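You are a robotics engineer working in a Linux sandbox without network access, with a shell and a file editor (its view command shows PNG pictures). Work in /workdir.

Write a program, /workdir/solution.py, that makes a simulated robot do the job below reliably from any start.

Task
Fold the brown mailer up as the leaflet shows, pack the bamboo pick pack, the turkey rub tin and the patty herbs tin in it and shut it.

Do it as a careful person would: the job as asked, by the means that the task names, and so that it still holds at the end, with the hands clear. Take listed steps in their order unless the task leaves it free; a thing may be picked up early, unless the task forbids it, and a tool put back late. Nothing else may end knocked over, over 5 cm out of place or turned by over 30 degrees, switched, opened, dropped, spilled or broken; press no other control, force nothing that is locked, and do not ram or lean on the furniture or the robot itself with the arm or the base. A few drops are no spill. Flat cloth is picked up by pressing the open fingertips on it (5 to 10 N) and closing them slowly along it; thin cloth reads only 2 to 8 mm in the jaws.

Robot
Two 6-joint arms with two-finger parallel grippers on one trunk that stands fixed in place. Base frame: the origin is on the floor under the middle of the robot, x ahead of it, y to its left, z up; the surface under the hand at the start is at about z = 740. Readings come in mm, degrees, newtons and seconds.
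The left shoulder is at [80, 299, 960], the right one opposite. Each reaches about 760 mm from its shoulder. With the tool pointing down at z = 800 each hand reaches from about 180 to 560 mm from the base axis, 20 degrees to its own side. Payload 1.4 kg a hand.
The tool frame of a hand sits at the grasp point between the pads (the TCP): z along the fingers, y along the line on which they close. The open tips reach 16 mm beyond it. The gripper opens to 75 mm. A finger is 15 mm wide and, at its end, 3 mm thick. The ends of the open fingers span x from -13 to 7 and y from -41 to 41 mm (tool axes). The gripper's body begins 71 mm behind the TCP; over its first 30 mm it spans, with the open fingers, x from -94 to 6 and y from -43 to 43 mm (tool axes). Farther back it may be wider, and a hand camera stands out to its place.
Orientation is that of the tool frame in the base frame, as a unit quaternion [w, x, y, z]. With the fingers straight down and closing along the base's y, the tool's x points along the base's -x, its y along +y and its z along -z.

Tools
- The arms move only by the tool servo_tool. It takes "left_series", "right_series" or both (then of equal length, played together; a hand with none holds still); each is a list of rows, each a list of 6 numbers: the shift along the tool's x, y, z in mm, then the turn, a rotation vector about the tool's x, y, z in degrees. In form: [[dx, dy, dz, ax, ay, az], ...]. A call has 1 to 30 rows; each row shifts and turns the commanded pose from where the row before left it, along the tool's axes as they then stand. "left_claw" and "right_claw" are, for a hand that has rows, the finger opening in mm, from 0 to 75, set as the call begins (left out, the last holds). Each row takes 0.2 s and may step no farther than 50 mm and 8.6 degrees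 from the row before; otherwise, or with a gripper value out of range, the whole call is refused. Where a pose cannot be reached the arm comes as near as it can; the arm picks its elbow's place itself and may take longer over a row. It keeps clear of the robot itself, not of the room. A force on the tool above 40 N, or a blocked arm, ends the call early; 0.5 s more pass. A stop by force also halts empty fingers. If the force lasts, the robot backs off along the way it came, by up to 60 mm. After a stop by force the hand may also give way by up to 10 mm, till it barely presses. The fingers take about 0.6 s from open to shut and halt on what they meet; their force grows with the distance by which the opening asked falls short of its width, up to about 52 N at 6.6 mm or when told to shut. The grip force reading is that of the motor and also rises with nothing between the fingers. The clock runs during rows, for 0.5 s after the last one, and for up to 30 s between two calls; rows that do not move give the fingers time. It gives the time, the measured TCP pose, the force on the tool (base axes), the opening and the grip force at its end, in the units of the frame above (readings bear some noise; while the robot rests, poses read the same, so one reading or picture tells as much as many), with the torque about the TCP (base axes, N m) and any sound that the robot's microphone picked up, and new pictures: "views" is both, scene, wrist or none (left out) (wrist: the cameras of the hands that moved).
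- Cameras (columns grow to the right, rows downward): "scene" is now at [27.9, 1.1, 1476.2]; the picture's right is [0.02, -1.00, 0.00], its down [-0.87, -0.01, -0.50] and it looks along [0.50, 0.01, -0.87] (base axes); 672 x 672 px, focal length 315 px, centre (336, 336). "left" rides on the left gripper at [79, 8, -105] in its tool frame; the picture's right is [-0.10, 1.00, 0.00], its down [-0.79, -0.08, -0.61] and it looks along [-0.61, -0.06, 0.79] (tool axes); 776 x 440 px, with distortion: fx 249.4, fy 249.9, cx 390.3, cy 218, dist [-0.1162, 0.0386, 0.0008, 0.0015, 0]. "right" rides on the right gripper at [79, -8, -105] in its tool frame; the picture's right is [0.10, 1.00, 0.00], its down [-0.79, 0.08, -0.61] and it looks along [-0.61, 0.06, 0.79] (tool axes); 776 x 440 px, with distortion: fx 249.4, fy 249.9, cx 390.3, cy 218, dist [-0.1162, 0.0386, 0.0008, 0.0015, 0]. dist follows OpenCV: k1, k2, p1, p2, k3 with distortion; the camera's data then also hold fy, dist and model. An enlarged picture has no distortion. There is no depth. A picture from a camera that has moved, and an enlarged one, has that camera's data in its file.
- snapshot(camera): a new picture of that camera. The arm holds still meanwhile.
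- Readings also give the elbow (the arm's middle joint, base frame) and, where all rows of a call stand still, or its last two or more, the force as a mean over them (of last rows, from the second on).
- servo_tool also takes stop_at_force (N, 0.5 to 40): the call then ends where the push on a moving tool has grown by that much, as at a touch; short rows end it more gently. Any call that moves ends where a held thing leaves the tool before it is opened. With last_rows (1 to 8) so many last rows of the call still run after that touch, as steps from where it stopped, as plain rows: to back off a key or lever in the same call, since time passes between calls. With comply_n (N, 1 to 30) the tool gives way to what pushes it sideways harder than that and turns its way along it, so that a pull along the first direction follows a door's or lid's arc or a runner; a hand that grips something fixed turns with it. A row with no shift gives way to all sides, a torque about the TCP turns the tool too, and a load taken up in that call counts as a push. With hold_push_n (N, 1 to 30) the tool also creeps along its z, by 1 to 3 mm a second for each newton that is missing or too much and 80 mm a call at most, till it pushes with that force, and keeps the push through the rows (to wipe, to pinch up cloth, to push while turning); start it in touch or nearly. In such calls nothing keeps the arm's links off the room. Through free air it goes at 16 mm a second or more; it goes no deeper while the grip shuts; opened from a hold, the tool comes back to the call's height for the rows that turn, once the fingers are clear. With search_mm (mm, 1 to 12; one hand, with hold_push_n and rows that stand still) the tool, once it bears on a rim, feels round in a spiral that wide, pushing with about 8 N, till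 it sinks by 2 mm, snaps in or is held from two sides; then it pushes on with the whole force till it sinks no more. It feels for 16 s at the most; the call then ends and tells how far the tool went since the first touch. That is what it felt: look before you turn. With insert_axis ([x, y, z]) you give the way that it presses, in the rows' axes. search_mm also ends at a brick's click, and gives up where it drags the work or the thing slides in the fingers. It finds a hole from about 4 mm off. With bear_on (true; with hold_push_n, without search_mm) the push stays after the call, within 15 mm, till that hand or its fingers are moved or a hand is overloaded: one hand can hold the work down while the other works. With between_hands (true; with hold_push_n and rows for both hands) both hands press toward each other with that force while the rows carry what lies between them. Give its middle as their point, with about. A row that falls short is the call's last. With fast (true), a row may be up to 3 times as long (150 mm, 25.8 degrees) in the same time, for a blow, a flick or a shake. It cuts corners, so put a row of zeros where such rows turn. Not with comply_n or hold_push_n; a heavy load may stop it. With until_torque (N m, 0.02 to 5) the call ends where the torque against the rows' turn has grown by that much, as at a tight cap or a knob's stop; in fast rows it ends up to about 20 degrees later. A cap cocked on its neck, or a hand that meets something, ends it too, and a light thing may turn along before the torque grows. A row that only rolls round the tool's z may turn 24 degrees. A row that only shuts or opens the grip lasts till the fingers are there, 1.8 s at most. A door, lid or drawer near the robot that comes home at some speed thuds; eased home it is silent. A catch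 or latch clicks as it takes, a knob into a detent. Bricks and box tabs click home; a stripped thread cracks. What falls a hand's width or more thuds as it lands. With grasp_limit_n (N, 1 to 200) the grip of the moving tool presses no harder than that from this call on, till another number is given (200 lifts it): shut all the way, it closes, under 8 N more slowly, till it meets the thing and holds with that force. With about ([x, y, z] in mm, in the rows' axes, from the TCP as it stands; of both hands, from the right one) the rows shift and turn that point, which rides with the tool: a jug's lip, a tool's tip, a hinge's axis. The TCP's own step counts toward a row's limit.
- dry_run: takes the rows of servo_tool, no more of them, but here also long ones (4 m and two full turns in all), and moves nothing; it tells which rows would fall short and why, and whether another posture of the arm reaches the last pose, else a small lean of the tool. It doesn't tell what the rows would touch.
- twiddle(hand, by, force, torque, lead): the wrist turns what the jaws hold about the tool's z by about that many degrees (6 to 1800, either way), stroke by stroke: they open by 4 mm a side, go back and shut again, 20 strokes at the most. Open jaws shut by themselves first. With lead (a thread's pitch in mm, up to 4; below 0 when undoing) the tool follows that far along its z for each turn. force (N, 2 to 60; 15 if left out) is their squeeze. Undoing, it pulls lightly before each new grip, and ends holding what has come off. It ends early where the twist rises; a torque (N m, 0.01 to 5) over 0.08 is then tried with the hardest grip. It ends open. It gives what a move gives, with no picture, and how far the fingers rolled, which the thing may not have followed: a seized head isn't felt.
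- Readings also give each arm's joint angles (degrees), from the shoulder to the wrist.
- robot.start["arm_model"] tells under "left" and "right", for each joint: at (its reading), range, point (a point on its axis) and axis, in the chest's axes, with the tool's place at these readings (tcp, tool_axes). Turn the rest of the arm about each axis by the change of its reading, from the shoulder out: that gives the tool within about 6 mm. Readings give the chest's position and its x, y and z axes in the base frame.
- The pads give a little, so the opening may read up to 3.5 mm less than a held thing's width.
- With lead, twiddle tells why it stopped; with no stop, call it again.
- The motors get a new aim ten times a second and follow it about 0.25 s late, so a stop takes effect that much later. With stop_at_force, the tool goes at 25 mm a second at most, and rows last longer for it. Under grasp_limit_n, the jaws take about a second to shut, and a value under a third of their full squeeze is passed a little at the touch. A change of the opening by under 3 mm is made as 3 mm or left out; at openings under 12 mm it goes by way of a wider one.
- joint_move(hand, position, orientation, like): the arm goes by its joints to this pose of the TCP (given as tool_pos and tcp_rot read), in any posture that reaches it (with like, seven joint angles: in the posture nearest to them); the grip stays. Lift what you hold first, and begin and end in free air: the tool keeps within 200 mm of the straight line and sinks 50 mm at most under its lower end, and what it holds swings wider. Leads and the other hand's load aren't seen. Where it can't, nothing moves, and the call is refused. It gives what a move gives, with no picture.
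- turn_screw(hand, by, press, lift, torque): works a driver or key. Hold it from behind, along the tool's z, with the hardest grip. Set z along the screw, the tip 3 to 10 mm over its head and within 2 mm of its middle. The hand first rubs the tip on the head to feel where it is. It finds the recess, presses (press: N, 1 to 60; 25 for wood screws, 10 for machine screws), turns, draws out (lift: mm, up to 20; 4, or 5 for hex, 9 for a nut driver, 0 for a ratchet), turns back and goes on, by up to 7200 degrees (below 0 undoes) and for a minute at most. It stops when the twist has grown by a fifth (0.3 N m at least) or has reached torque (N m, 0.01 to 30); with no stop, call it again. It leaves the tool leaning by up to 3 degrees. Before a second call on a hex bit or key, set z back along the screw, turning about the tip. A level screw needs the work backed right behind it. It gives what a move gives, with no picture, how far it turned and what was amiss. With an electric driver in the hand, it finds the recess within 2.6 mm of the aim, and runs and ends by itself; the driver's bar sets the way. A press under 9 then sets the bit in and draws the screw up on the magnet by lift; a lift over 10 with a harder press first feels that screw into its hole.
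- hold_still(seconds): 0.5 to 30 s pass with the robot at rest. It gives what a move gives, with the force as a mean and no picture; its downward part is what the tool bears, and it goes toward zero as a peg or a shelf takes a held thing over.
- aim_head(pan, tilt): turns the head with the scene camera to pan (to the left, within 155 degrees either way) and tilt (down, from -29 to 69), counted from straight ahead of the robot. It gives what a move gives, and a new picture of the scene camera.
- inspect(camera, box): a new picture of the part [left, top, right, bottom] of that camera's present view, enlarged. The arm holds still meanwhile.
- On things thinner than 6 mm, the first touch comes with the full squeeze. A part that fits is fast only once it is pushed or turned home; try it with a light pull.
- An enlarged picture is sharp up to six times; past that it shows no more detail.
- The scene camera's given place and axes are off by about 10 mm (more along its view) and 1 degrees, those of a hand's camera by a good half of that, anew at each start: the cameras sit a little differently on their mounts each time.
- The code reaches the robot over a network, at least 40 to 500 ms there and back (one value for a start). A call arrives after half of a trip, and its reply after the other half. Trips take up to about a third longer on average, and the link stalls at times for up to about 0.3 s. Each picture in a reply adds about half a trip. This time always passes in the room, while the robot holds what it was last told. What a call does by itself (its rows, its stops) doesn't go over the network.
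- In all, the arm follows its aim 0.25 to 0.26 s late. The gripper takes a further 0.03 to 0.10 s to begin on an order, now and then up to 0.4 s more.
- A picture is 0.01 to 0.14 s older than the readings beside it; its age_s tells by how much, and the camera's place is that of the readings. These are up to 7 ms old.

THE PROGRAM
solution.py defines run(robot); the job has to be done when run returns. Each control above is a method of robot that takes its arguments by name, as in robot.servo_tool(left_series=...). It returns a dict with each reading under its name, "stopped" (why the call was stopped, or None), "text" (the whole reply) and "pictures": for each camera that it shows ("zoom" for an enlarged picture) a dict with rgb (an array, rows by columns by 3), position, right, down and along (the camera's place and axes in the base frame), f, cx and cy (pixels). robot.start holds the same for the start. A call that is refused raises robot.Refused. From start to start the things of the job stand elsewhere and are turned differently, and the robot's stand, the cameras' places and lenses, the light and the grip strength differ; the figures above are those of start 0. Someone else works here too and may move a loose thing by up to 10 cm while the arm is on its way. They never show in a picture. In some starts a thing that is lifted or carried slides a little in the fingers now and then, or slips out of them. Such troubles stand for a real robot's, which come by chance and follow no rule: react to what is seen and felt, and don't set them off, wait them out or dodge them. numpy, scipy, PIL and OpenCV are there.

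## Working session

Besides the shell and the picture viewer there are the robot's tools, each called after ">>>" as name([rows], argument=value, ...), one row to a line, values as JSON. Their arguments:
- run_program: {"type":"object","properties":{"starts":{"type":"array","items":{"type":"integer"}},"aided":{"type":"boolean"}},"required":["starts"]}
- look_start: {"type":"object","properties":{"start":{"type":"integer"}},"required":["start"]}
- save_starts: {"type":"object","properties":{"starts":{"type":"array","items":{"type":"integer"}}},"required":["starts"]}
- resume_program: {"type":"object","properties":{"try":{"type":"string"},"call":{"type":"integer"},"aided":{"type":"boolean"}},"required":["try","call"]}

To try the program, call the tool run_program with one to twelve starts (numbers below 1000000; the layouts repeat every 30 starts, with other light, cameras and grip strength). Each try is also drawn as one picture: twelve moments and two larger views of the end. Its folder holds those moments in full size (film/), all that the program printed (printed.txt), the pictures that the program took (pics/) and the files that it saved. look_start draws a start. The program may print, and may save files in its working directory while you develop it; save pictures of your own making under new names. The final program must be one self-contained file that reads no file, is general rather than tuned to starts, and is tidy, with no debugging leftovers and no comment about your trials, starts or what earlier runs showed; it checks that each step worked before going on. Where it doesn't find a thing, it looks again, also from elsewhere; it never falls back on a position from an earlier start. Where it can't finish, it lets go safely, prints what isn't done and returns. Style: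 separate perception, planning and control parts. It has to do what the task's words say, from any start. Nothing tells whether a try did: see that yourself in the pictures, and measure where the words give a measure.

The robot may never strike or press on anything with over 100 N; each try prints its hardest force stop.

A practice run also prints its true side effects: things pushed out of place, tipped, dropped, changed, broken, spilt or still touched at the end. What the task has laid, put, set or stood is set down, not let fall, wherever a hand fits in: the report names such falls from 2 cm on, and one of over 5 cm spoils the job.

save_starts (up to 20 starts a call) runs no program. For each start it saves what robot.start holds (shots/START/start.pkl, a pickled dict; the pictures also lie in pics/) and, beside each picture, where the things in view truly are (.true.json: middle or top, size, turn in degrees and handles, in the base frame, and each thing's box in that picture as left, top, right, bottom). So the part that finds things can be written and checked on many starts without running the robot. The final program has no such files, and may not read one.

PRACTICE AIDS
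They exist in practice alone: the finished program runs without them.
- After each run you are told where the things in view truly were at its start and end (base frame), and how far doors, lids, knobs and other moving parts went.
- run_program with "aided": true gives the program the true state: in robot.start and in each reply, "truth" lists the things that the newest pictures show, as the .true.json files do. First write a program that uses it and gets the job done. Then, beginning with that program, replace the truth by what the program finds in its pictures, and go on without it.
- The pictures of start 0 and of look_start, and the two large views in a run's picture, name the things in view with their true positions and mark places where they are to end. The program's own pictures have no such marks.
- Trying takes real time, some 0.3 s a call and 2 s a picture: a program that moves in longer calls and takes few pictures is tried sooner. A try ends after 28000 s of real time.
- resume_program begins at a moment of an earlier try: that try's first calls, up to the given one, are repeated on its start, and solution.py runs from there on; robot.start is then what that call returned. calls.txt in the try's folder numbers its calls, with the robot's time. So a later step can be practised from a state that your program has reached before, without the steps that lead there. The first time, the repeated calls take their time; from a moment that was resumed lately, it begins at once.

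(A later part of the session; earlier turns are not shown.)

View /tmp/a.png

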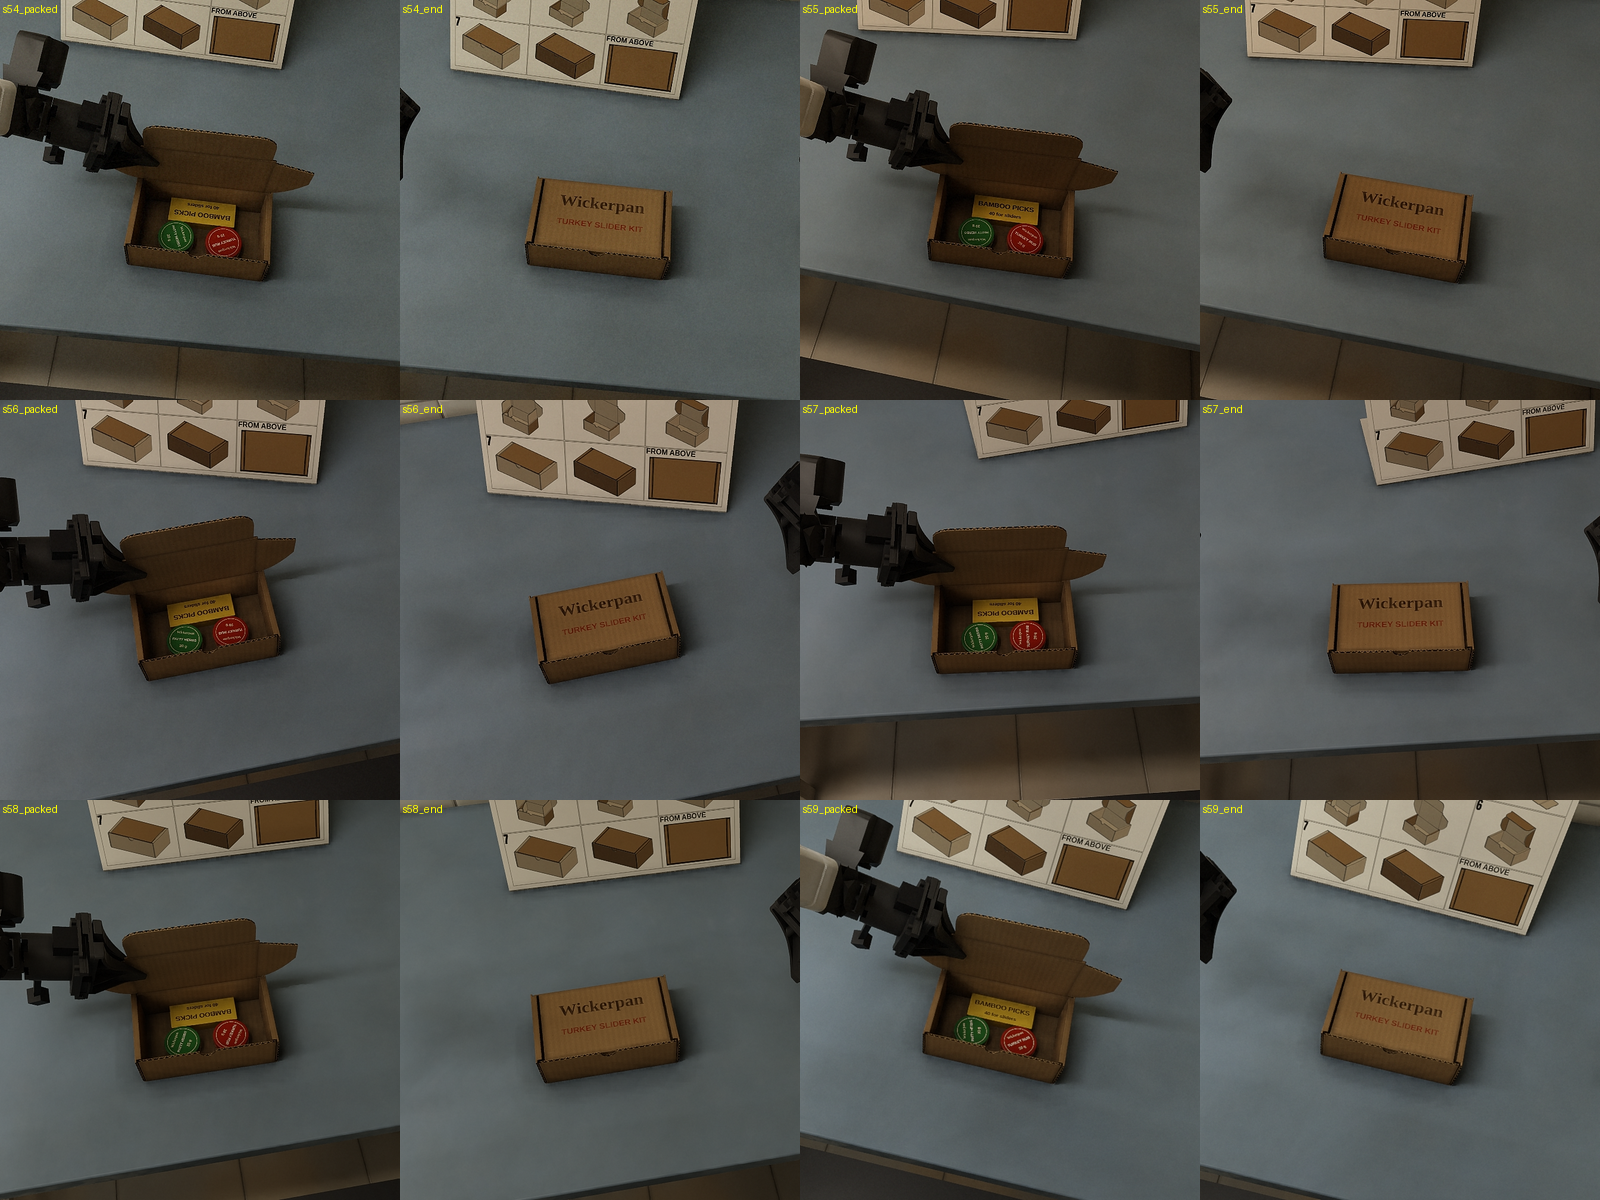

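```bash
cd /workdir && cat src/50_control.py src/60_job.py
```

```text
# ======================================================================================
# Control
# ======================================================================================

GENTLY = 25.0


class Rig:
    """The robot: moves the hands to true poses and takes pictures."""

    def __init__(self, robot):
        self.robot = robot
        self.reply = start = robot.start
        self.arms, self.sent, self.goal, self.joints, self.trim, self.leads = {}, {}, {}, {}, {}, {}
        for hand in HANDS:
            seat = inverse(read_pose(start, hand)) @ camera_pose(start["pictures"][hand])
            self.arms[hand] = ArmModel(start["arm_model"][hand], np.array(start["chest position"]), seat)
            self.sent[hand] = read_pose(start, hand)
            self._start_from_reading(hand)
        self.calibration = Calibration(self.arms)
        self.overview = None
        self.boldness = 1.0

    # -- readings --

    def read_joints(self, hand):
        arm, rounded = self.arms[hand], read_joints(self.reply, hand)
        exact = arm.solve(read_pose(self.reply, hand), rounded, arm.as_read)
        return rounded if exact is None else exact

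    def tool(self, hand):
        return self.arms[hand].truly(self.read_joints(hand))

    def point(self, hand, point=TIP):
        return carry(self.tool(hand), point)

    def opening(self, hand):
        return self.reply[hand + "_grip_width"]

    def push(self, hand, point=TIP):
        """The force with which a point of the tool pushes, from how far the soft joints trail their aims."""
        joints = self.read_joints(hand)
        per_newton = np.stack([self.arms[hand].yield_to(joints, axis, point) for axis in np.eye(3)], 1)
        return np.linalg.lstsq(per_newton, self.leads[hand][0] - joints, rcond=None)[0]

    def strongest(self, hand, direction, point, lag):
        """The force in a direction at which the hand trails its aim by a lag (mm); less once an arm has counted as blocked."""
        arm, joints = self.arms[hand], self.joints[hand]
        step = difference(arm.as_read(joints + arm.yield_to(joints, 10 * direction, point)), arm.as_read(joints))
        return 10 * self.boldness * lag / np.linalg.norm(step[:3])

    def view(self, camera, box=None):
        if box is None:
            picture = self.robot.snapshot(camera=camera)["pictures"][camera]
        else:
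            picture = self.robot.inspect(camera=camera, box=[int(value) for value in box])["pictures"]["zoom"]
        view = View(picture, camera, None if camera == "scene" else self.read_joints(camera))
        view.camera = self.calibration.camera(view)
        return view

    def close_view(self, place, radius):
        """An enlarged picture of the scene camera, of what lies within a radius of a place."""
        middle = self.overview.pixels(np.asarray(place, float))
        half = radius * self.overview.focal[0] / carry(inverse(self.overview.camera), place)[2]
        middle = np.clip(middle, half, self.overview.size - half)
        return self.view("scene", [*(middle - half), *(middle + half)])

    def sight(self, view):
        """Prepares a picture for the tracker; the arms hide part of it."""
        obstacles = []
        for hand in HANDS:
            parts = self.arms[hand].body(self.read_joints(hand), self.opening(hand))
            obstacles += parts[:3] if hand == view.name else parts
        return Sight(view, np.median(self.calibration.card_brownness[view.name]), obstacles)

    def look_over(self):
        self.overview = self.view("scene")
        return self.overview

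    def clicks(self):
        return str(self.reply.get("heard")).count("click")

    # -- moves --

    def _start_from_reading(self, hand):
        self.joints[hand] = self.read_joints(hand)
        self.goal[hand] = Aim(self.tool(hand))
        self.trim[hand] = np.zeros(6)
        self.leads[hand] = self.joints[hand], np.zeros(6)

    def _command_reading(self, hand):
        """Makes the pose in which a hand stands its command; a call that is cut short leaves the command elsewhere."""
        reading, self.sent[hand] = self.reply, read_pose(self.reply, hand)
        with suppress(self.robot.Refused):
            self.reply = self.robot.joint_move(hand=hand, position=reading[hand + "_tool_pos"],
                                               orientation=reading[hand + "_tcp_rot"], like=reading[hand + "_joint angles"])

    def models_changed(self):
        for hand in HANDS:
            goal = self.goal[hand]
            self.goal[hand] = Aim(self.arms[hand].truly(self.joints[hand]), goal.force, goal.point)

    def _with_lead(self, hand, joints):
        """The pose to send for a joint aim: each joint is led a little, to get over its friction."""
        last, lead = self.leads[hand]
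        lead = np.clip(lead + 0.5 * (joints - last), -FRICTION_LEAD, FRICTION_LEAD)
        self.leads[hand] = joints, lead
        return self.arms[hand].as_read(joints + lead)

    def _rows(self, aims):
        """Rows that take each hand through its list of joint aims, and the aim that each row leads to."""
        rows, sources = {hand: [] for hand in aims}, []
        for index in range(max(len(series) for series in aims.values())):
            starts = dict(self.sent)
            ends = {hand: self._with_lead(hand, series[min(index, len(series) - 1)]) for hand, series in aims.items()}
            steps = np.array([difference(ends[hand], starts[hand]) for hand in aims])
            count = int(max(np.linalg.norm(steps[:, :3], axis=1).max() / 49,
                            np.linalg.norm(steps[:, 3:], axis=1).max() / 8.5)) + 1
            sources += [index] * count
            for hand in aims:
                for share in np.arange(1, count + 1) / count:
                    target = blend(starts[hand], ends[hand], share)
                    step = inverse(self.sent[hand]) @ target
                    rows[hand].append([float(value) for value in (*step[:3, 3], *turn_vector(step))])
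                    self.sent[hand] = target
        return rows, sources

    def _play(self, aims, claws=None, jolted=False, **options):
        """Sends the hands through their joint aims.  After a first jolt, as at a touch of the table, they go on slowly."""
        rows, sources = self._rows(aims)
        options.update({hand + "_claw": float(claw) for hand, claw in (claws or {}).items()})
        for first in range(0, max(map(len, rows.values())), 30):
            self.reply = self.robot.servo_tool(**options, **{hand + "_series": rows[hand][first:first + 30] for hand in rows})
            cut_short = self.reply["stopped"] or next((key for key in self.reply if "out of reach" in key), None)
            if not cut_short:
                continue
            jolt = re.search(r"row (\d+).* passed its limit", cut_short)
            if jolted or not jolt:
                self.boldness *= 0.9 if "blocked" in cut_short else 1
                for hand in HANDS:
                    self._command_reading(hand)
                    self._start_from_reading(hand)
                raise Trouble(f"a move was cut short ({cut_short})")
            rest = {}
            for hand, series in aims.items():
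                self._command_reading(hand)
                stops = [self.read_joints(hand)] + series[min(sources[first + int(jolt[1]) - 1], len(series) - 1):]
                rest[hand] = [a + share * (b - a) for a, b in zip(stops, stops[1:]) for share in (1 / 3, 2 / 3, 1)]
            return self._play(rest, jolted=True, **options)

    def _solve(self, hand, tool, near):
        joints = self.arms[hand].solve(tool, near)
        if joints is None or self.arms[hand].margin(joints) < 0:
            raise Trouble(f"the {hand} hand can't reach {np.round(tool[:3, 3])}")
        return joints

    def _joint_aim(self, hand, joints, aim):
        return joints + self.arms[hand].yield_to(joints, aim.force, aim.point, aim.torque) + self.trim[hand]

    def _row_count(self, hand, a, b, speed):
        step = difference(b.tool, a.tool)
        travel = np.linalg.norm(carry(b.tool, b.point) - carry(a.tool, b.point)) + 3 * np.linalg.norm(b.force - a.force)
        return int(np.ceil(max(travel / (0.2 * speed), np.linalg.norm(step[:3]) / 40, np.linalg.norm(step[3:]) / 7, 1)))

    def follow(self, paths, speed=120, claws=None, wait=0, **options):
        """Moves hands along straight lines through their aims; several hands pass theirs at the same time."""
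        paths = {hand: [aim if isinstance(aim, Aim) else Aim(aim) for aim in path] for hand, path in paths.items()}
        series = {hand: [] for hand in paths}
        last = {hand: self.goal[hand] for hand in paths}
        joints = {hand: self.joints[hand] for hand in paths}
        for index in range(max(len(path) for path in paths.values())):
            ends = {hand: path[min(index, len(path) - 1)] for hand, path in paths.items()}
            count = max(self._row_count(hand, last[hand], ends[hand], speed) for hand in paths)
            for hand, end in ends.items():
                centre = pose(end.point)
                torque = last[hand].torque + np.cross(last[hand].place() - carry(last[hand].tool, end.point), last[hand].force)
                for share in np.arange(1, count + 1) / count:
                    tool = blend(last[hand].tool @ centre, end.tool @ centre, share) @ inverse(centre)
                    joints[hand] = self._solve(hand, tool, joints[hand])
                    force = last[hand].force + share * (end.force - last[hand].force)
                    aim = Aim(tool, force, end.point, torque + share * (end.torque - torque))
                    series[hand].append(self._joint_aim(hand, joints[hand], aim))
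            last = ends
        self.goal.update(last)
        self.joints.update(joints)
        self._play({hand: rows + rows[-1:] * wait for hand, rows in series.items()}, claws, **options)

    def line(self, hand, *aims, claw=None, **options):
        self.follow({hand: aims}, claws=None if claw is None else {hand: claw}, **options)

    def glide(self, hand, goal):
        """Moves a hand along a straight line, and turns it the way round that its wrist allows."""
        start, end, origin = self.joints[hand], self._solve(hand, goal, READY_JOINTS), self.goal[hand].tool
        self.line(hand, *[pose(blend(origin, goal, share)[:3, 3], self.arms[hand].truly(start + share * (end - start))[:3, :3])
                          for share in (0.25, 0.5, 0.75, 1)])

    def swing(self, goals, claws=None):
        """Moves hands through free air by their joints."""
        series, ends = {}, {hand: self._solve(hand, goal, READY_JOINTS) for hand, goal in goals.items()}
        for hand, goal in goals.items():
            arm, start, end = self.arms[hand], self.joints[hand], ends[hand]
            probes = [arm.as_read(start + share * (end - start)) for share in np.linspace(0, 1, 11)]
            steps = np.array([difference(b, a) for a, b in zip(probes, probes[1:])])
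            count = int(np.ceil(10 * max(np.linalg.norm(steps[:, :3], axis=1).max() / 40,
                                         np.linalg.norm(steps[:, 3:], axis=1).max() / 7.5, 0.1)))
            series[hand] = [start + share * (end - start) for share in np.arange(1, count + 1) / count]
            self.goal[hand], self.joints[hand], self.trim[hand] = Aim(goal), end, np.zeros(6)
        self._play(series, claws)

    def settle(self, *hands, within=1.0, tries=3):
        """Trims away what friction has left between free hands and their goals."""
        for _ in range(tries):
            off = [hand for hand in hands
                   if np.linalg.norm(carry(self.tool(hand), TIP) - carry(self.goal[hand].tool, TIP)) > within]
            if not off:
                return
            for hand in off:
                self.trim[hand] += np.clip(0.7 * (self.joints[hand] - self.read_joints(hand)), -1.5, 1.5)
            self.follow({hand: [self.goal[hand]] for hand in off})


# ======================================================================================
# Control: the state of the job, and moves that several steps use
# ======================================================================================

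LID_EDGE = "lid and wing"


class Job:
    """What is known of the work.  The holder is the hand that keeps the mailer still; `grips` names gripped panels."""

    def __init__(self, robot):
        self.rig = Rig(robot)
        self.mailer = self.seen = self.layout = self.holder = None
        self.grips, self.seats, self.places = {}, {}, {}
        self.latched = set()

    # -- looking --

    def look(self, searches=((30, 3), (110, 3), (60, 30))):
        """Corrects what is expected of the mailer by pictures of all cameras.

        Each search tells how far off its place (mm) and its creases (degrees) may be; the first that fits is taken.
        """
        rig, expected = self.rig, self.mailer
        held = {hand: panel for hand, panel in self.grips.items() if panel in PANELS}
        for hand, panel in held.items():
            if rig.opening(hand) < 1:
                raise Trouble(f"the panel '{panel}' has slipped from the {hand} hand")
        holds = [(panel, rig.point(hand, PADS), self.seats[hand]) for hand, panel in held.items()]
        sights = [rig.sight(rig.view(hand)) for hand in HANDS]
        for reach, doubt in searches:
            scene = rig.sight(rig.close_view(expected.point("floor", 0, 40, 40), 270 + reach))
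            doubts = {crease: 0.3 if crease in self.latched else doubt for crease in CREASES}
            mailer, agreement = Tracker(expected, self.seen, doubts, sights + [scene], holds).locate(reach)
            if agreement > 0.6:
                self.mailer = self.seen = mailer
                for hand in held:
                    self._note_seat(hand)
                return
        raise Trouble("the mailer is not seen as it should be")

    def look_afresh(self):
        """Finds out how the mailer has sprung back after it was let go: from afar, then from both sides."""
        self.mailer = self.seen = self.mailer.moved(levelled(self.mailer.place))
        self.look(((40, 30), (110, 30)))
        for hand in HANDS:
            self.stand_by(hand)
        self.look(((30, 15),))

    def _note_seat(self, hand):
        """Notes where on the flat blank a hand grips."""
        pads = carry(inverse(self.mailer.frame(self.grips[hand])), self.rig.point(hand, PADS))
        self.seats[hand] = pads * [1, 1, 0] + [0, 0, CARD / 2]

    def expect(self, angles):
        self.mailer = self.mailer.folded(angles)

    def find_blank(self):
        """Finds the flat blank.  Gives the picture that shows it."""
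        rig = self.rig
        for _ in range(3):
            rough = find_blank(rig.look_over())
            if rough is not None:
                view = rig.close_view(carry(rough, BLANK_PIVOT), 290)
                sighting = fit_blank(view, rough)
                if sighting is not None:
                    self.mailer = self.seen = Mailer(levelled(view.camera @ sighting))
                    return view
        raise Trouble("the flat mailer was not found")

    def find_items(self, items):
        """Finds items on the table; where the head camera doesn't see one, the hands look for it."""
        rig, found = self.rig, {}

        def search(view):
            for item in items:
                sighting = find_item(view, item)
                if sighting is not None and sighting[1] > found.get(item, (None, 0.5))[1]:
                    found[item] = sighting
            return len(found) == len(items)

        spots = [(self.places[item][:3, 3], 190) for item in items if item in self.places]
        spots += [((470, y, TABLE_Z), 300) for y in (310, -310, 0)]
        lookouts = [(hand, y) for y in (380, 150) for hand in HANDS]
        if not any(search(rig.close_view(*spot)) for spot in spots) and \
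                not any(search(self._view_from_above(*lookout)) for lookout in lookouts):
            raise Trouble(" and ".join(item.name for item in items if item not in found) + " not found")
        self.places.update({item: place for item, (place, _) in found.items()})

    def _view_from_above(self, hand, y):
        self.rig.swing({hand: tool_at([360, outward(hand) * y, 1000], hand_turn(0, 0))})
        view = self.rig.view(hand)
        self.park(hand)
        return view

    # -- free moves --

    def park(self, *hands):
        self.rig.swing({hand: parked(hand) for hand in hands})

    def stand_by(self, hand):
        self.rig.swing({hand: beside(self.mailer, hand)})

    def let_go(self, hand, opening=28):
        """Takes the force off a hand, opens it by so much if it grips, and draws it back along its fingers."""
        rig, tool = self.rig, self.rig.tool(hand)
        if self.holder == hand:
            self.holder = None
        self.work(hand, tool)
        if self.grips.pop(hand, None):
            self.work(hand, tool, claw=min(rig.opening(hand) + opening, WIDE_OPEN), grasp_limit_n=200, wait=2)
        else:
            tool = raised(tool, 15)
        self.work(hand, tool, backed_off(tool, 75), speed=150)

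    def hover(self, slides):
        """Brings the shut fingers over the starts of their slides."""
        self.rig.swing({hand: raised(slide.aim(0).tool, 45) for hand, slide in slides.items()}, claws=dict.fromkeys(slides, 0))

    def slide(self, slides, press=3.5):
        """Presses the shut fingers on a thing and slides it over the table."""
        rig = self.rig
        rig.follow({hand: [raised(slide.aim(0).tool, 9)] for hand, slide in slides.items()}, speed=80)
        rig.follow({hand: [raised(slide.aim(0).tool, -3), slide.aim(0, press)] for hand, slide in slides.items()}, speed=GENTLY)
        rig.follow({hand: [slide.aim(share, press, 0.5 * press) for share in (0.02, 0.25, 0.5, 0.75, 1)]
                    for hand, slide in slides.items()}, speed=80)
        rig.follow({hand: [Aim(rig.tool(hand), press * DOWN, rig.goal[hand].point), rig.tool(hand), raised(rig.tool(hand), 50)]
                    for hand in slides})

    # -- one hand holds the mailer, the other works on it --

    def approach(self, hand, plan, opening):
        """Brings a hand near the aim that a plan gives for the mailer, and makes sure that the mailer is still there."""
        for _ in range(3):
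            place = self.mailer.place
            self.rig.swing({hand: raised(backed_off(plan(self.mailer).tool, 70), 12)}, claws={hand: opening})
            self.look()
            if apart(self.mailer.place, place) < 20:
                return plan(self.mailer)
            self.rig.line(hand, raised(self.rig.goal[hand].tool, 50))
        raise Trouble("the mailer doesn't lie still")

    def hold(self, hand, plan, force=18.0):
        """Presses the mailer on the table."""
        rig, aim = self.rig, self.approach(hand, plan, 0)
        rig.line(hand, raised(aim.tool, 9), speed=90)
        rig.line(hand, raised(aim.tool, -3), speed=GENTLY)
        force = min(force, rig.strongest(hand, DOWN, aim.point, lag=85))
        self.holder = hand
        self.work(hand, Aim(rig.tool(hand), force * DOWN, aim.point), speed=90)
        self.look()

    def work(self, hand, *aims, claw=None, **options):
        """Moves a hand through aims, while the holder takes its push."""
        paths = {hand: [aim if isinstance(aim, Aim) else Aim(aim) for aim in aims]}
        if self.holder == other(hand):
            held = self.rig.goal[self.holder]
            if self.grips.get(self.holder) in ("lid", "tuck", LID_EDGE):
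                paths[self.holder] = [Aim(held.tool, 5 * DOWN, held.point).against(aim) for aim in paths[hand]]
            else:
                paths[self.holder] = [Aim(held.tool, [*(-0.55 * aim.force[:2]), held.force[2]], held.point)
                                      for aim in paths[hand]]
        self.rig.follow(paths, claws=None if claw is None else {hand: claw}, **options)

    def pinch(self, hand, aim, panel, force=200):
        """Shuts the fingers on a panel and checks that they have it."""
        self.grips[hand] = panel
        self.work(hand, aim, claw=0, grasp_limit_n=force, wait=4)
        if abs(self.rig.opening(hand) - CARD + 0.5) > 1.5:
            raise Trouble(f"the {hand} hand missed the panel '{panel}'")
        self._note_seat(hand)

    def push_through(self, sweep, end, speed=80):
        """Brings the shut fingers to a panel and folds it to an angle.  Gives the force that this took."""
        rig, hand, start = self.rig, sweep.hand, sweep.start
        ready = sweep.aim(start, gap=16)
        rig.swing({hand: backed_off(ready.tool, 50)}, claws={hand: 0})
        self.work(hand, ready, sweep.aim(start, gap=2), speed=90)
        angles = np.linspace(start, end, int((end - start) / 12) + 2)[1:]
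        self.work(hand, *[sweep.aim(angle, sweep.force(angle)) for angle in angles], speed=speed)
        return sweep.force(end)
```

```bash
cd /workdir && cat src/20_mailer.py src/40_plan.py src/70_run.py; cat old/src_v1/68_shut.py; diff old/src_v1/44_folds.py src/44_folds.py; for f in src/*.py; do cmp -s $f old/src_v1/$(basename $f) || echo differs $f; done
```

```text
# ======================================================================================
# Models: the mailer
#
# Mailer frame: origin under the middle of its floor, x to its right, y to its lid, z up.
# Panels are named by kind, with "+" or "-" for the side of x on which they lie.
# ======================================================================================

CARD = 3.0
HALF_DEPTH = 56.4
HALF_LENGTH = 98.2
WALL = 63.0
EAR_X = 95.0
WING_X = 87.0
LID = 109.5


class Panel:
    """A flat piece of the blank.  Its outline runs anticlockwise; cut edges are the free ones."""

    def __init__(self, parent, pivot, axis, outline, joined):
        self.parent = parent
        self.pivot = np.array([*pivot, CARD / 2])
        self.axis = np.array([*axis, 0.0])
        self.outline = np.array(outline, float)
        self.joined = set(joined)

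    def mirrored(self, flip_x):
        """The same panel on the other side of the y axis (flip_x) or of the x axis."""
        flip = np.array([-1, 1] if flip_x else [1, -1])
        count = len(self.outline)
        return Panel(self.parent, self.pivot[:2] * flip, -self.axis[:2] * flip, (self.outline * flip)[::-1],
                     [(count - 2 - edge) % count for edge in self.joined])


def _both_halves(half):
    return half + [(-x, y) for x, y in half[::-1]]


def _build_panels():
    notch = [(4, -109.2), (8.5, -112.5), (11, -119.4)]
    corner = [(83, 264), (81.3, 272.6), (76.4, 280), (69, 284.8), (60.5, 286.5)]
    panels = {
        "floor": Panel(None, (0, 0), (1, 0), _both_halves([(98.2, -56.4), (98.2, 56.4)]), range(4)),
        "front": Panel("floor", (0, -56.4), (-1, 0), _both_halves(notch + [(96, -119.4), (96, -56.4)]), [3, 4, 5]),
        "back": Panel("floor", (0, 56.4), (1, 0), _both_halves([(96, 56.4), (96, 119.5)]), range(4)),
        "lid": Panel("back", (0, 119.5), (1, 0), _both_halves([(88.3, 119.5), (88.3, 229)]), range(4)),
        "tuck": Panel("lid", (0, 229), (1, 0), _both_halves([(83, 229)] + corner), [11]),
    }
    back_ear = Panel("back", (95, 0), (0, -1),
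                     [(95, 59.3), (144.5, 59.3), (148.3, 63), (148.3, 101), (123, 115.3), (95, 117.4)], [5])
    front_ear = back_ear.mirrored(flip_x=False)
    front_ear.parent = "front"
    right_side = {
        "back_ear": back_ear,
        "front_ear": front_ear,
        "outer": Panel("floor", (98.2, 0), (0, -1), [(98.2, -58), (162.2, -58), (162.2, 58), (98.2, 58)], [1, 3]),
        "rim": Panel("outer+", (161.2, 0), (0, -1), [(161.2, -53.6), (168, -53.6), (168, 53.6), (161.2, 53.6)], [1, 3]),
        "inner": Panel("rim+", (168, 0), (0, -1), [(168, -53.6), (230.2, -51.3), (230.2, 51.3), (168, 53.6)], [3]),
        "wing": Panel("lid", (87, 0), (0, -1),
                      [(87, 122), (97, 123.3), (110, 129.8), (122, 140.5), (133, 154.2), (141.8, 168), (141.8, 203.8),
                       (87, 223.3)], [7]),
    }
    for name, panel in right_side.items():
        panels[name + "+"] = panel
        panels[name + "-"] = panel.mirrored(flip_x=True)
        panels[name + "-"].parent = panel.parent.replace("+", "-")
    return panels


PANELS = _build_panels()
CREASES = list(PANELS)[1:]
SIDES = {1: "+", -1: "-"}
DOUBLE_WALL = {"outer": 90, "rim": 80, "inner": 99, "front_ear": 90, "back_ear": 90}


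class Mailer:
    """Where the mailer is and how far each crease is folded."""

    def __init__(self, place, angles=None):
        self.place = place
        self.angles = {**dict.fromkeys(CREASES, 0.0), **(angles or {})}
        self._frames = {"floor": place}

    def folded(self, angles):
        return Mailer(self.place, {**self.angles, **angles})

    def moved(self, place):
        return Mailer(place, self.angles)

    def frame(self, name):
        """The pose that takes a panel's points from the flat blank to the base frame."""
        if name not in self._frames:
            panel = PANELS[name]
            self._frames[name] = self.frame(panel.parent) @ about(panel.pivot, turn(panel.axis * self.angles[name]))
        return self._frames[name]

    def point(self, name, *flat):
        return carry(self.frame(name), flat)

    def direction(self, name, *flat):
        return self.frame(name)[:3, :3] @ np.array(flat, float)

    def tilt(self):
        return np.degrees(np.arcsin(-self.place[2, 1]))

    def rocked(self, tilt):
        """The mailer rocked back over its back crease, so that its front is in the air."""
        return self.moved(self.place @ about(PANELS["back"].pivot, rot_x(-tilt)))

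    def heeled(self, side, tilt):
        """The mailer heeled over to a side, whose outer wall stays flat on the table."""
        outer = "outer" + SIDES[side]
        return self.moved(self.place @ about(PANELS[outer].pivot, rot_y(side * tilt))).folded({outer: tilt})


# ======================================================================================
# Planning: hand poses
# ======================================================================================

DOWN = np.array([0.0, 0.0, -1.0])


class Aim:
    """A true tool pose to go to, and the force (and torque, N mm) with which a point of the tool is to push there."""

    def __init__(self, tool, force=(0, 0, 0), point=TIP, torque=(0, 0, 0)):
        self.tool, self.force, self.point = tool, np.array(force, float), np.array(point, float)
        self.torque = np.array(torque, float)

    def place(self):
        return carry(self.tool, self.point)

    def against(self, pushing):
        """This aim for a hand that also has to bear the push of another."""
        return Aim(self.tool, self.force - pushing.force, self.point,
                   self.torque - np.cross(pushing.place() - self.place(), pushing.force))


def hand_turn(heading, lean, roll=0.0):
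    """Fingers leaning from straight down toward a heading.  At roll 0 the camera trails, at 90 it is on their right."""
    return rot_z(heading) @ rot_y(-lean) @ rot_z(roll) @ POINTING_DOWN


def tool_at(place, rotation, point=TIP):
    """The tool pose that puts a point of the tool at this place."""
    return pose(np.asarray(place, float) - rotation @ np.asarray(point, float), rotation)


def other(hand):
    return "right" if hand == "left" else "left"


def outward(hand):
    return 1 if hand == "left" else -1


def parked(hand):
    return tool_at([270, outward(hand) * 400, 950], hand_turn(0, 0))


def calibration_poses(hand, place):
    """Varied poses from which the hand camera sees much of the blank."""
    side = outward(hand)
    middle = carry(place, [0, 40, 0])
    middle[:2] = np.clip(middle[0], 400, 480), side * max(side * middle[1], -50)
    settings = [(-30, 70, 110, 20, 10, 10), (-20, 60, 80, 45, 40, -60), (40, -20, 100, 45, 20, 50),
                (0, 100, 80, 80, 35, 85), (-60, -30, 90, 20, 25, -75), (50, 40, 120, 10, 35, 0),
                (-10, -50, 80, 60, 10, -20)]
    return [tool_at(middle + [dx, side * dy, height], hand_turn(-side * heading, lean, side * roll))
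            for dx, dy, height, heading, lean, roll in settings]


def side_of(hand):
    """The side of the mailer's x on which a hand works."""
    return -outward(hand)


def attitude(mailer, hand, inward, back, spin):
    """Fingers leaning toward the mailer's middle and toward its back.  Spin 0: camera outward, 90: to the front."""
    side = side_of(hand)
    return (rot_z(yaw_of(mailer.place)) @ rot_y(side * inward) @ rot_x(back) @ rot_z(90 + side * (90 - spin))
            @ POINTING_DOWN)


def beside(mailer, hand):
    """Where a hand waits between two jobs on its side of the mailer."""
    return tool_at(mailer.point("floor", side_of(hand) * 265, -30, 135), attitude(mailer, hand, 25, 12, 45))


def backed_off(tool, distance):
    return shifted(tool, -distance * tool[:3, 2])


def raised(tool, height):
    return shifted(tool, -height * DOWN)


def leading_corner(rotation, opening, direction):
    """The point of the fingertips that comes first in a direction (tool frame)."""
    corners = np.array([[x, side * (opening / 2 + 3), TIP[2]] for x in (-7, 6) for side in (-1, 1)])
    lead = corners @ rotation.T @ unit(direction)
    weights = np.exp(lead - lead.max())
    return weights @ corners / weights.sum()


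def touch(place, rotation, direction, force=(0, 0, 0), opening=0):
    """The fingertips touching a place as they come along a direction."""
    corner = leading_corner(rotation, opening, direction)
    return Aim(tool_at(place, rotation, corner), force, corner)


def grip(mailer, panel, spot, heading, face, force=(0, 0, 0)):
    """The fingertips on both faces of a panel, pointing along a heading of the flat blank; tool y is its z * face."""
    z, y = mailer.direction(panel, cos(heading), sin(heading), 0), mailer.direction(panel, 0, 0, face)
    return Aim(tool_at(mailer.point(panel, *spot, CARD / 2), np.c_[np.cross(y, z), y, z]), force)


def between(table, key):
    """A row of a table, interpolated at a value of its first column."""
    table = np.array(table, float)
    return [np.interp(key, table[:, 0], column) for column in table.T[1:]]


# ======================================================================================
# The job
# ======================================================================================

STEPS = [
    ("calibrate the cameras", calibrate),
    ("find the things", survey),
    ("lay the mailer ready", make_room),
    ("calibrate at the place of work", calibrate),
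    ("fold the back and front walls", fold_long_walls),
    ("fold the left ears", partial(fold_ears, hand="left")),
    ("fold the right ears", partial(fold_ears, hand="right")),
    ("fold the right side wall", partial(fold_side, hand="right")),
    ("fold the left side wall", partial(fold_side, hand="left")),
    *[("pack the " + item.name, partial(pack, item=item)) for item in ITEMS],
    ("shut the lid", shut),
]
TRIES = 3


def let_go_of_all(job):
    for hand in sorted(HANDS, key=lambda hand: hand == job.holder):
        at_work = hand in job.grips or job.rig.point(hand)[2] < TABLE_Z + 190
        for move in [job.let_go] * int(at_work) + [job.park]:
            try:
                move(hand)
            except Trouble as trouble:
                print(f"While letting go: {trouble}")


def carry_out(job, name, step):
    """Tries a step till it works.  Gives whether it did."""
    for tried in range(TRIES):
        try:
            if tried and step not in (calibrate, survey, make_room):
                job.look_afresh()
            step(job)
            return True
        except Trouble as trouble:
            print(f"Trying to {name}: {trouble}")
            let_go_of_all(job)
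    return False


def run(robot):
    job = Job(robot)
    for index, (name, step) in enumerate(STEPS):
        if not carry_out(job, name, step):
            print("Not done: " + "; ".join(name for name, _ in STEPS[index:]))
            return
    print("The mailer is folded, packed and shut.")
# ======================================================================================
# Steps: the lid
# ======================================================================================

def clamp_lid(job, hand):
    rig, fingers = job.rig, LidHand(hand)

    def open_clamp():
        return pose(fingers.clamp(job.mailer).tool[:3, 3], fingers.clamp(job.mailer.folded({"lid": -6})).tool[:3, :3])

    job.stand_by(hand)
    rig.swing({hand: backed_off(open_clamp(), 100)}, claws={hand: 55})
    rig.settle(hand, within=2)
    job.look()
    mailer = job.mailer
    job.work(hand, open_clamp(), speed=90)
    job.pinch(hand, fingers.clamp(mailer), "lid")
    job.expect({"lid": 12})
    job.work(hand, fingers.clamp(mailer, 5), fingers.clamp(job.mailer, 5), speed=60)
    job.holder = hand
    job.look()


def fold_wing(job, hand):
    """Rolls a wing on to the lid with one finger, and pinches both."""
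    rig, fingers, mailer = job.rig, LidHand(hand), job.mailer
    start = mailer.angles[fingers.wing]
    ready = fingers.folding(mailer, start, gap=22)
    rig.swing({hand: backed_off(ready.tool, 40)}, claws={hand: WIDE_OPEN})
    job.work(hand, ready, fingers.folding(mailer, start, gap=6), speed=90)
    job.work(hand, *[fingers.folding(mailer, angle, 3.3 * min((angle - start) / 15, 1))
                     for angle in np.linspace(start, 130, 11)[1:]], speed=80)
    job.work(hand, fingers.pinching(mailer), claw=45, speed=40, wait=1)
    job.pinch(hand, fingers.pinching(mailer), "lid", layers=2)
    job.expect({fingers.wing: 172})
    rig.follow({hand: [fingers.clamp(mailer, 4)], other(hand): [LidHand(other(hand)).clamp(mailer, 1)]})
    job.holder = hand
    job.look()


def let_go_of_lid(job, hand, opening, distance):
    tool, job.holder = job.rig.tool(hand), other(hand)
    job.work(hand, tool)
    del job.grips[hand]
    job.work(hand, tool, claw=opening, wait=2)
    job.work(hand, backed_off(LidHand(hand).clamp(job.mailer).tool, distance))


def lower_lid(job, angle):
    """Both hands lower the lid part of the way, and slide the mailer to where the right wrist can go on."""
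    mailer, place = job.mailer, on_table(480, 0, -82)
    states = [mailer.moved(blend(mailer.place, place, share)).folded({"lid": (1 - share) * mailer.angles["lid"] + share * angle})
              for share in np.linspace(0, 1, 6)[1:]]
    job.rig.follow({hand: [LidHand(hand).clamp(state, 2.5) for state in states] for hand in HANDS}, speed=70)
    job.mailer = states[-1]
    job.look()


def tuck_in(job):
    """The left hand folds the tuck flap under the lid, and the right one lowers it behind the front wall."""
    rig, mailer = job.rig, job.mailer
    force = job.push_through(tuck_sweep(mailer), 122, speed=70)
    states = [mailer.folded({"lid": angle}) for angle in np.linspace(mailer.angles["lid"], 66, 4)[1:]]
    pushes = [tuck_sweep(state).aim(122, force) for state in states]
    rig.follow({"left": pushes, "right": [LidHand("right").clamp(state, 5).against(push) for state, push in zip(states, pushes)]},
               speed=50)
    job.mailer = states[-1].folded({"tuck": 102})
    job.work("left", tuck_sweep(job.mailer).aim(108, 1), tuck_sweep(job.mailer).aim(100, gap=15), speed=70)
    job.look()


def hand_lid_over(job):
    """The left hand comes on top of the lid, and the right one lets go of it."""
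    job.work("left", raised(job.rig.goal["left"].tool, 55), lid_press(job.mailer, gap=15), lid_press(job.mailer, 2), speed=90)
    job.holder = None
    job.let_go("right", opening=11)
    job.stand_by("right")
    job.expect({"wing+": 102})
    job.look()


def press_lid_home(job):
    rig, mailer = job.rig, job.mailer
    presses = [(max(angle, mailer.angles["lid"]), force) for angle, force in ((75, 4), (83, 5), (90, 7), (90, 12))]
    rig.line("left", *[lid_press(mailer.folded({"lid": angle}), force) for angle, force in presses], speed=50, wait=3)
    job.expect({"lid": 90, "tuck": 90, "wing+": 100, "wing-": 100})
    rig.line("left", lid_press(job.mailer), lid_press(job.mailer, gap=50), speed=80)
    job.stand_by("left")
    job.look()


def jog_mailer(job):
    """Gives the mailer a few short pushes from behind, so that a tin which has crept under the tuck flap slides back."""
    rig, mailer = job.rig, job.mailer
    rig.swing({"left": jog(mailer, 85, 125)}, claws={"left": 0})
    rig.line("left", jog(mailer, 85))
    rig.line("left", *[jog(mailer, y) for y in (48, 75, 36, 63, 24, 51)], speed=200)
    rig.line("left", jog(mailer, 51, 125))
    job.mailer = mailer.moved(mailer.place @ pose([0, -38, 0]))
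    job.stand_by("left")
    job.look()


def fold_lid_down(job):
    set_box_free(job)
    clamp_lid(job, "left")
    job.stand_by("right")
    fold_wing(job, "right")
    let_go_of_lid(job, "left", 30, 95)
    fold_wing(job, "left")
    lower_lid(job, 53)
    let_go_of_lid(job, "left", 18, 60)
    job.expect({"wing-": 102})
    job.look()
    tuck_in(job)
    hand_lid_over(job)
    press_lid_home(job)


def shut(job):
    if job.mailer.angles["lid"] < 60:
        fold_lid_down(job)
    for _ in range(2):
        if job.mailer.angles["lid"] < 86:
            jog_mailer(job)
            job.rig.swing({"left": lid_press(job.mailer, gap=50).tool})
            press_lid_home(job)
    job.park(*HANDS)
    if job.mailer.angles["lid"] < 86:
        raise Trouble("the lid doesn't stay shut")


173,174c173
<     ALONG = 177.0
<     SLANT = 20.0
---
>     ALONG = 174.0
175a175
>     LOOSE = 15.5
181,183c181,183
<     def clamp(self, mailer, weight=0.0):
<         """The fingers on both faces of the lid.  They bear on its hinge."""
<         tool = grip(mailer, "lid", (self.side * 64, self.ALONG), 90 + (90 + self.SLANT) * self.side, self.side).tool
---
>     def on_lid(self, mailer, weight=0.0):
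>         """The fingers on both faces of the lid, over its flat wing.  They bear on its hinge."""
>         tool = grip(mailer, "lid", (self.side * 64, self.ALONG), 90 + 110 * self.side, self.side).tool
185a186,195
>     def on_tuck(self, mailer, weight=0.0):
>         """The fingers on both faces of the tuck flap.  They bear on its crease."""
>         tool = grip(mailer, "tuck", (self.side * 66, 257), 90 + 110 * self.side, -self.side).tool
>         return Aim(tool, weight * DOWN, carry(inverse(tool), mailer.point("lid", self.side * 45, 229, CARD / 2)))
> 
>     def on_edge(self, mailer, weight=0.0, inward=0.0):
>         """The fingers loosely round the lid and its wing; a wing that is pinched flat would keep too sharp a fold."""
>         return Aim(shifted(self.on_lid(mailer).tool, mailer.direction("lid", 0, 0, (self.LOOSE - CARD) / 2)),
>                    weight * DOWN + mailer.direction("lid", -self.side * inward, 0, 0))
> 
190,194c200
<         return Aim(tool_at(place, self.clamp(state).tool[:3, :3], finger), state.direction(self.wing, 0, 0, force), finger)
< 
<     def pinching(self, mailer):
<         """The fingers closing on the wing and the lid; they push inward so that the wing doesn't wedge them out."""
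<         return Aim(self.clamp(mailer).tool, mailer.direction("lid", -self.side * 2.0, 0, 0))
---
>         return Aim(tool_at(place, self.on_lid(state).tool[:3, :3], finger), state.direction(self.wing, 0, 0, force), finger)
198c204,206
<     return Sweep(mailer, "left", "tuck", (25, 265), [(0, 35, 0, 0), (60, 35, 15, 0), (120, 30, 42, 0)], [(0, 250)])
---
>     leanings = [(slope - mailer.angles["lid"], inward, back, 0)
>                 for slope, inward, back in ((10, 35, -20), (53, 35, 0), (113, 35, 15), (173, 30, 42))]
>     return Sweep(mailer, "left", "tuck", (25, 268), leanings, [(0, 250)])
differs src/44_folds.py
differs src/60_job.py
differs src/68_shut.py
```

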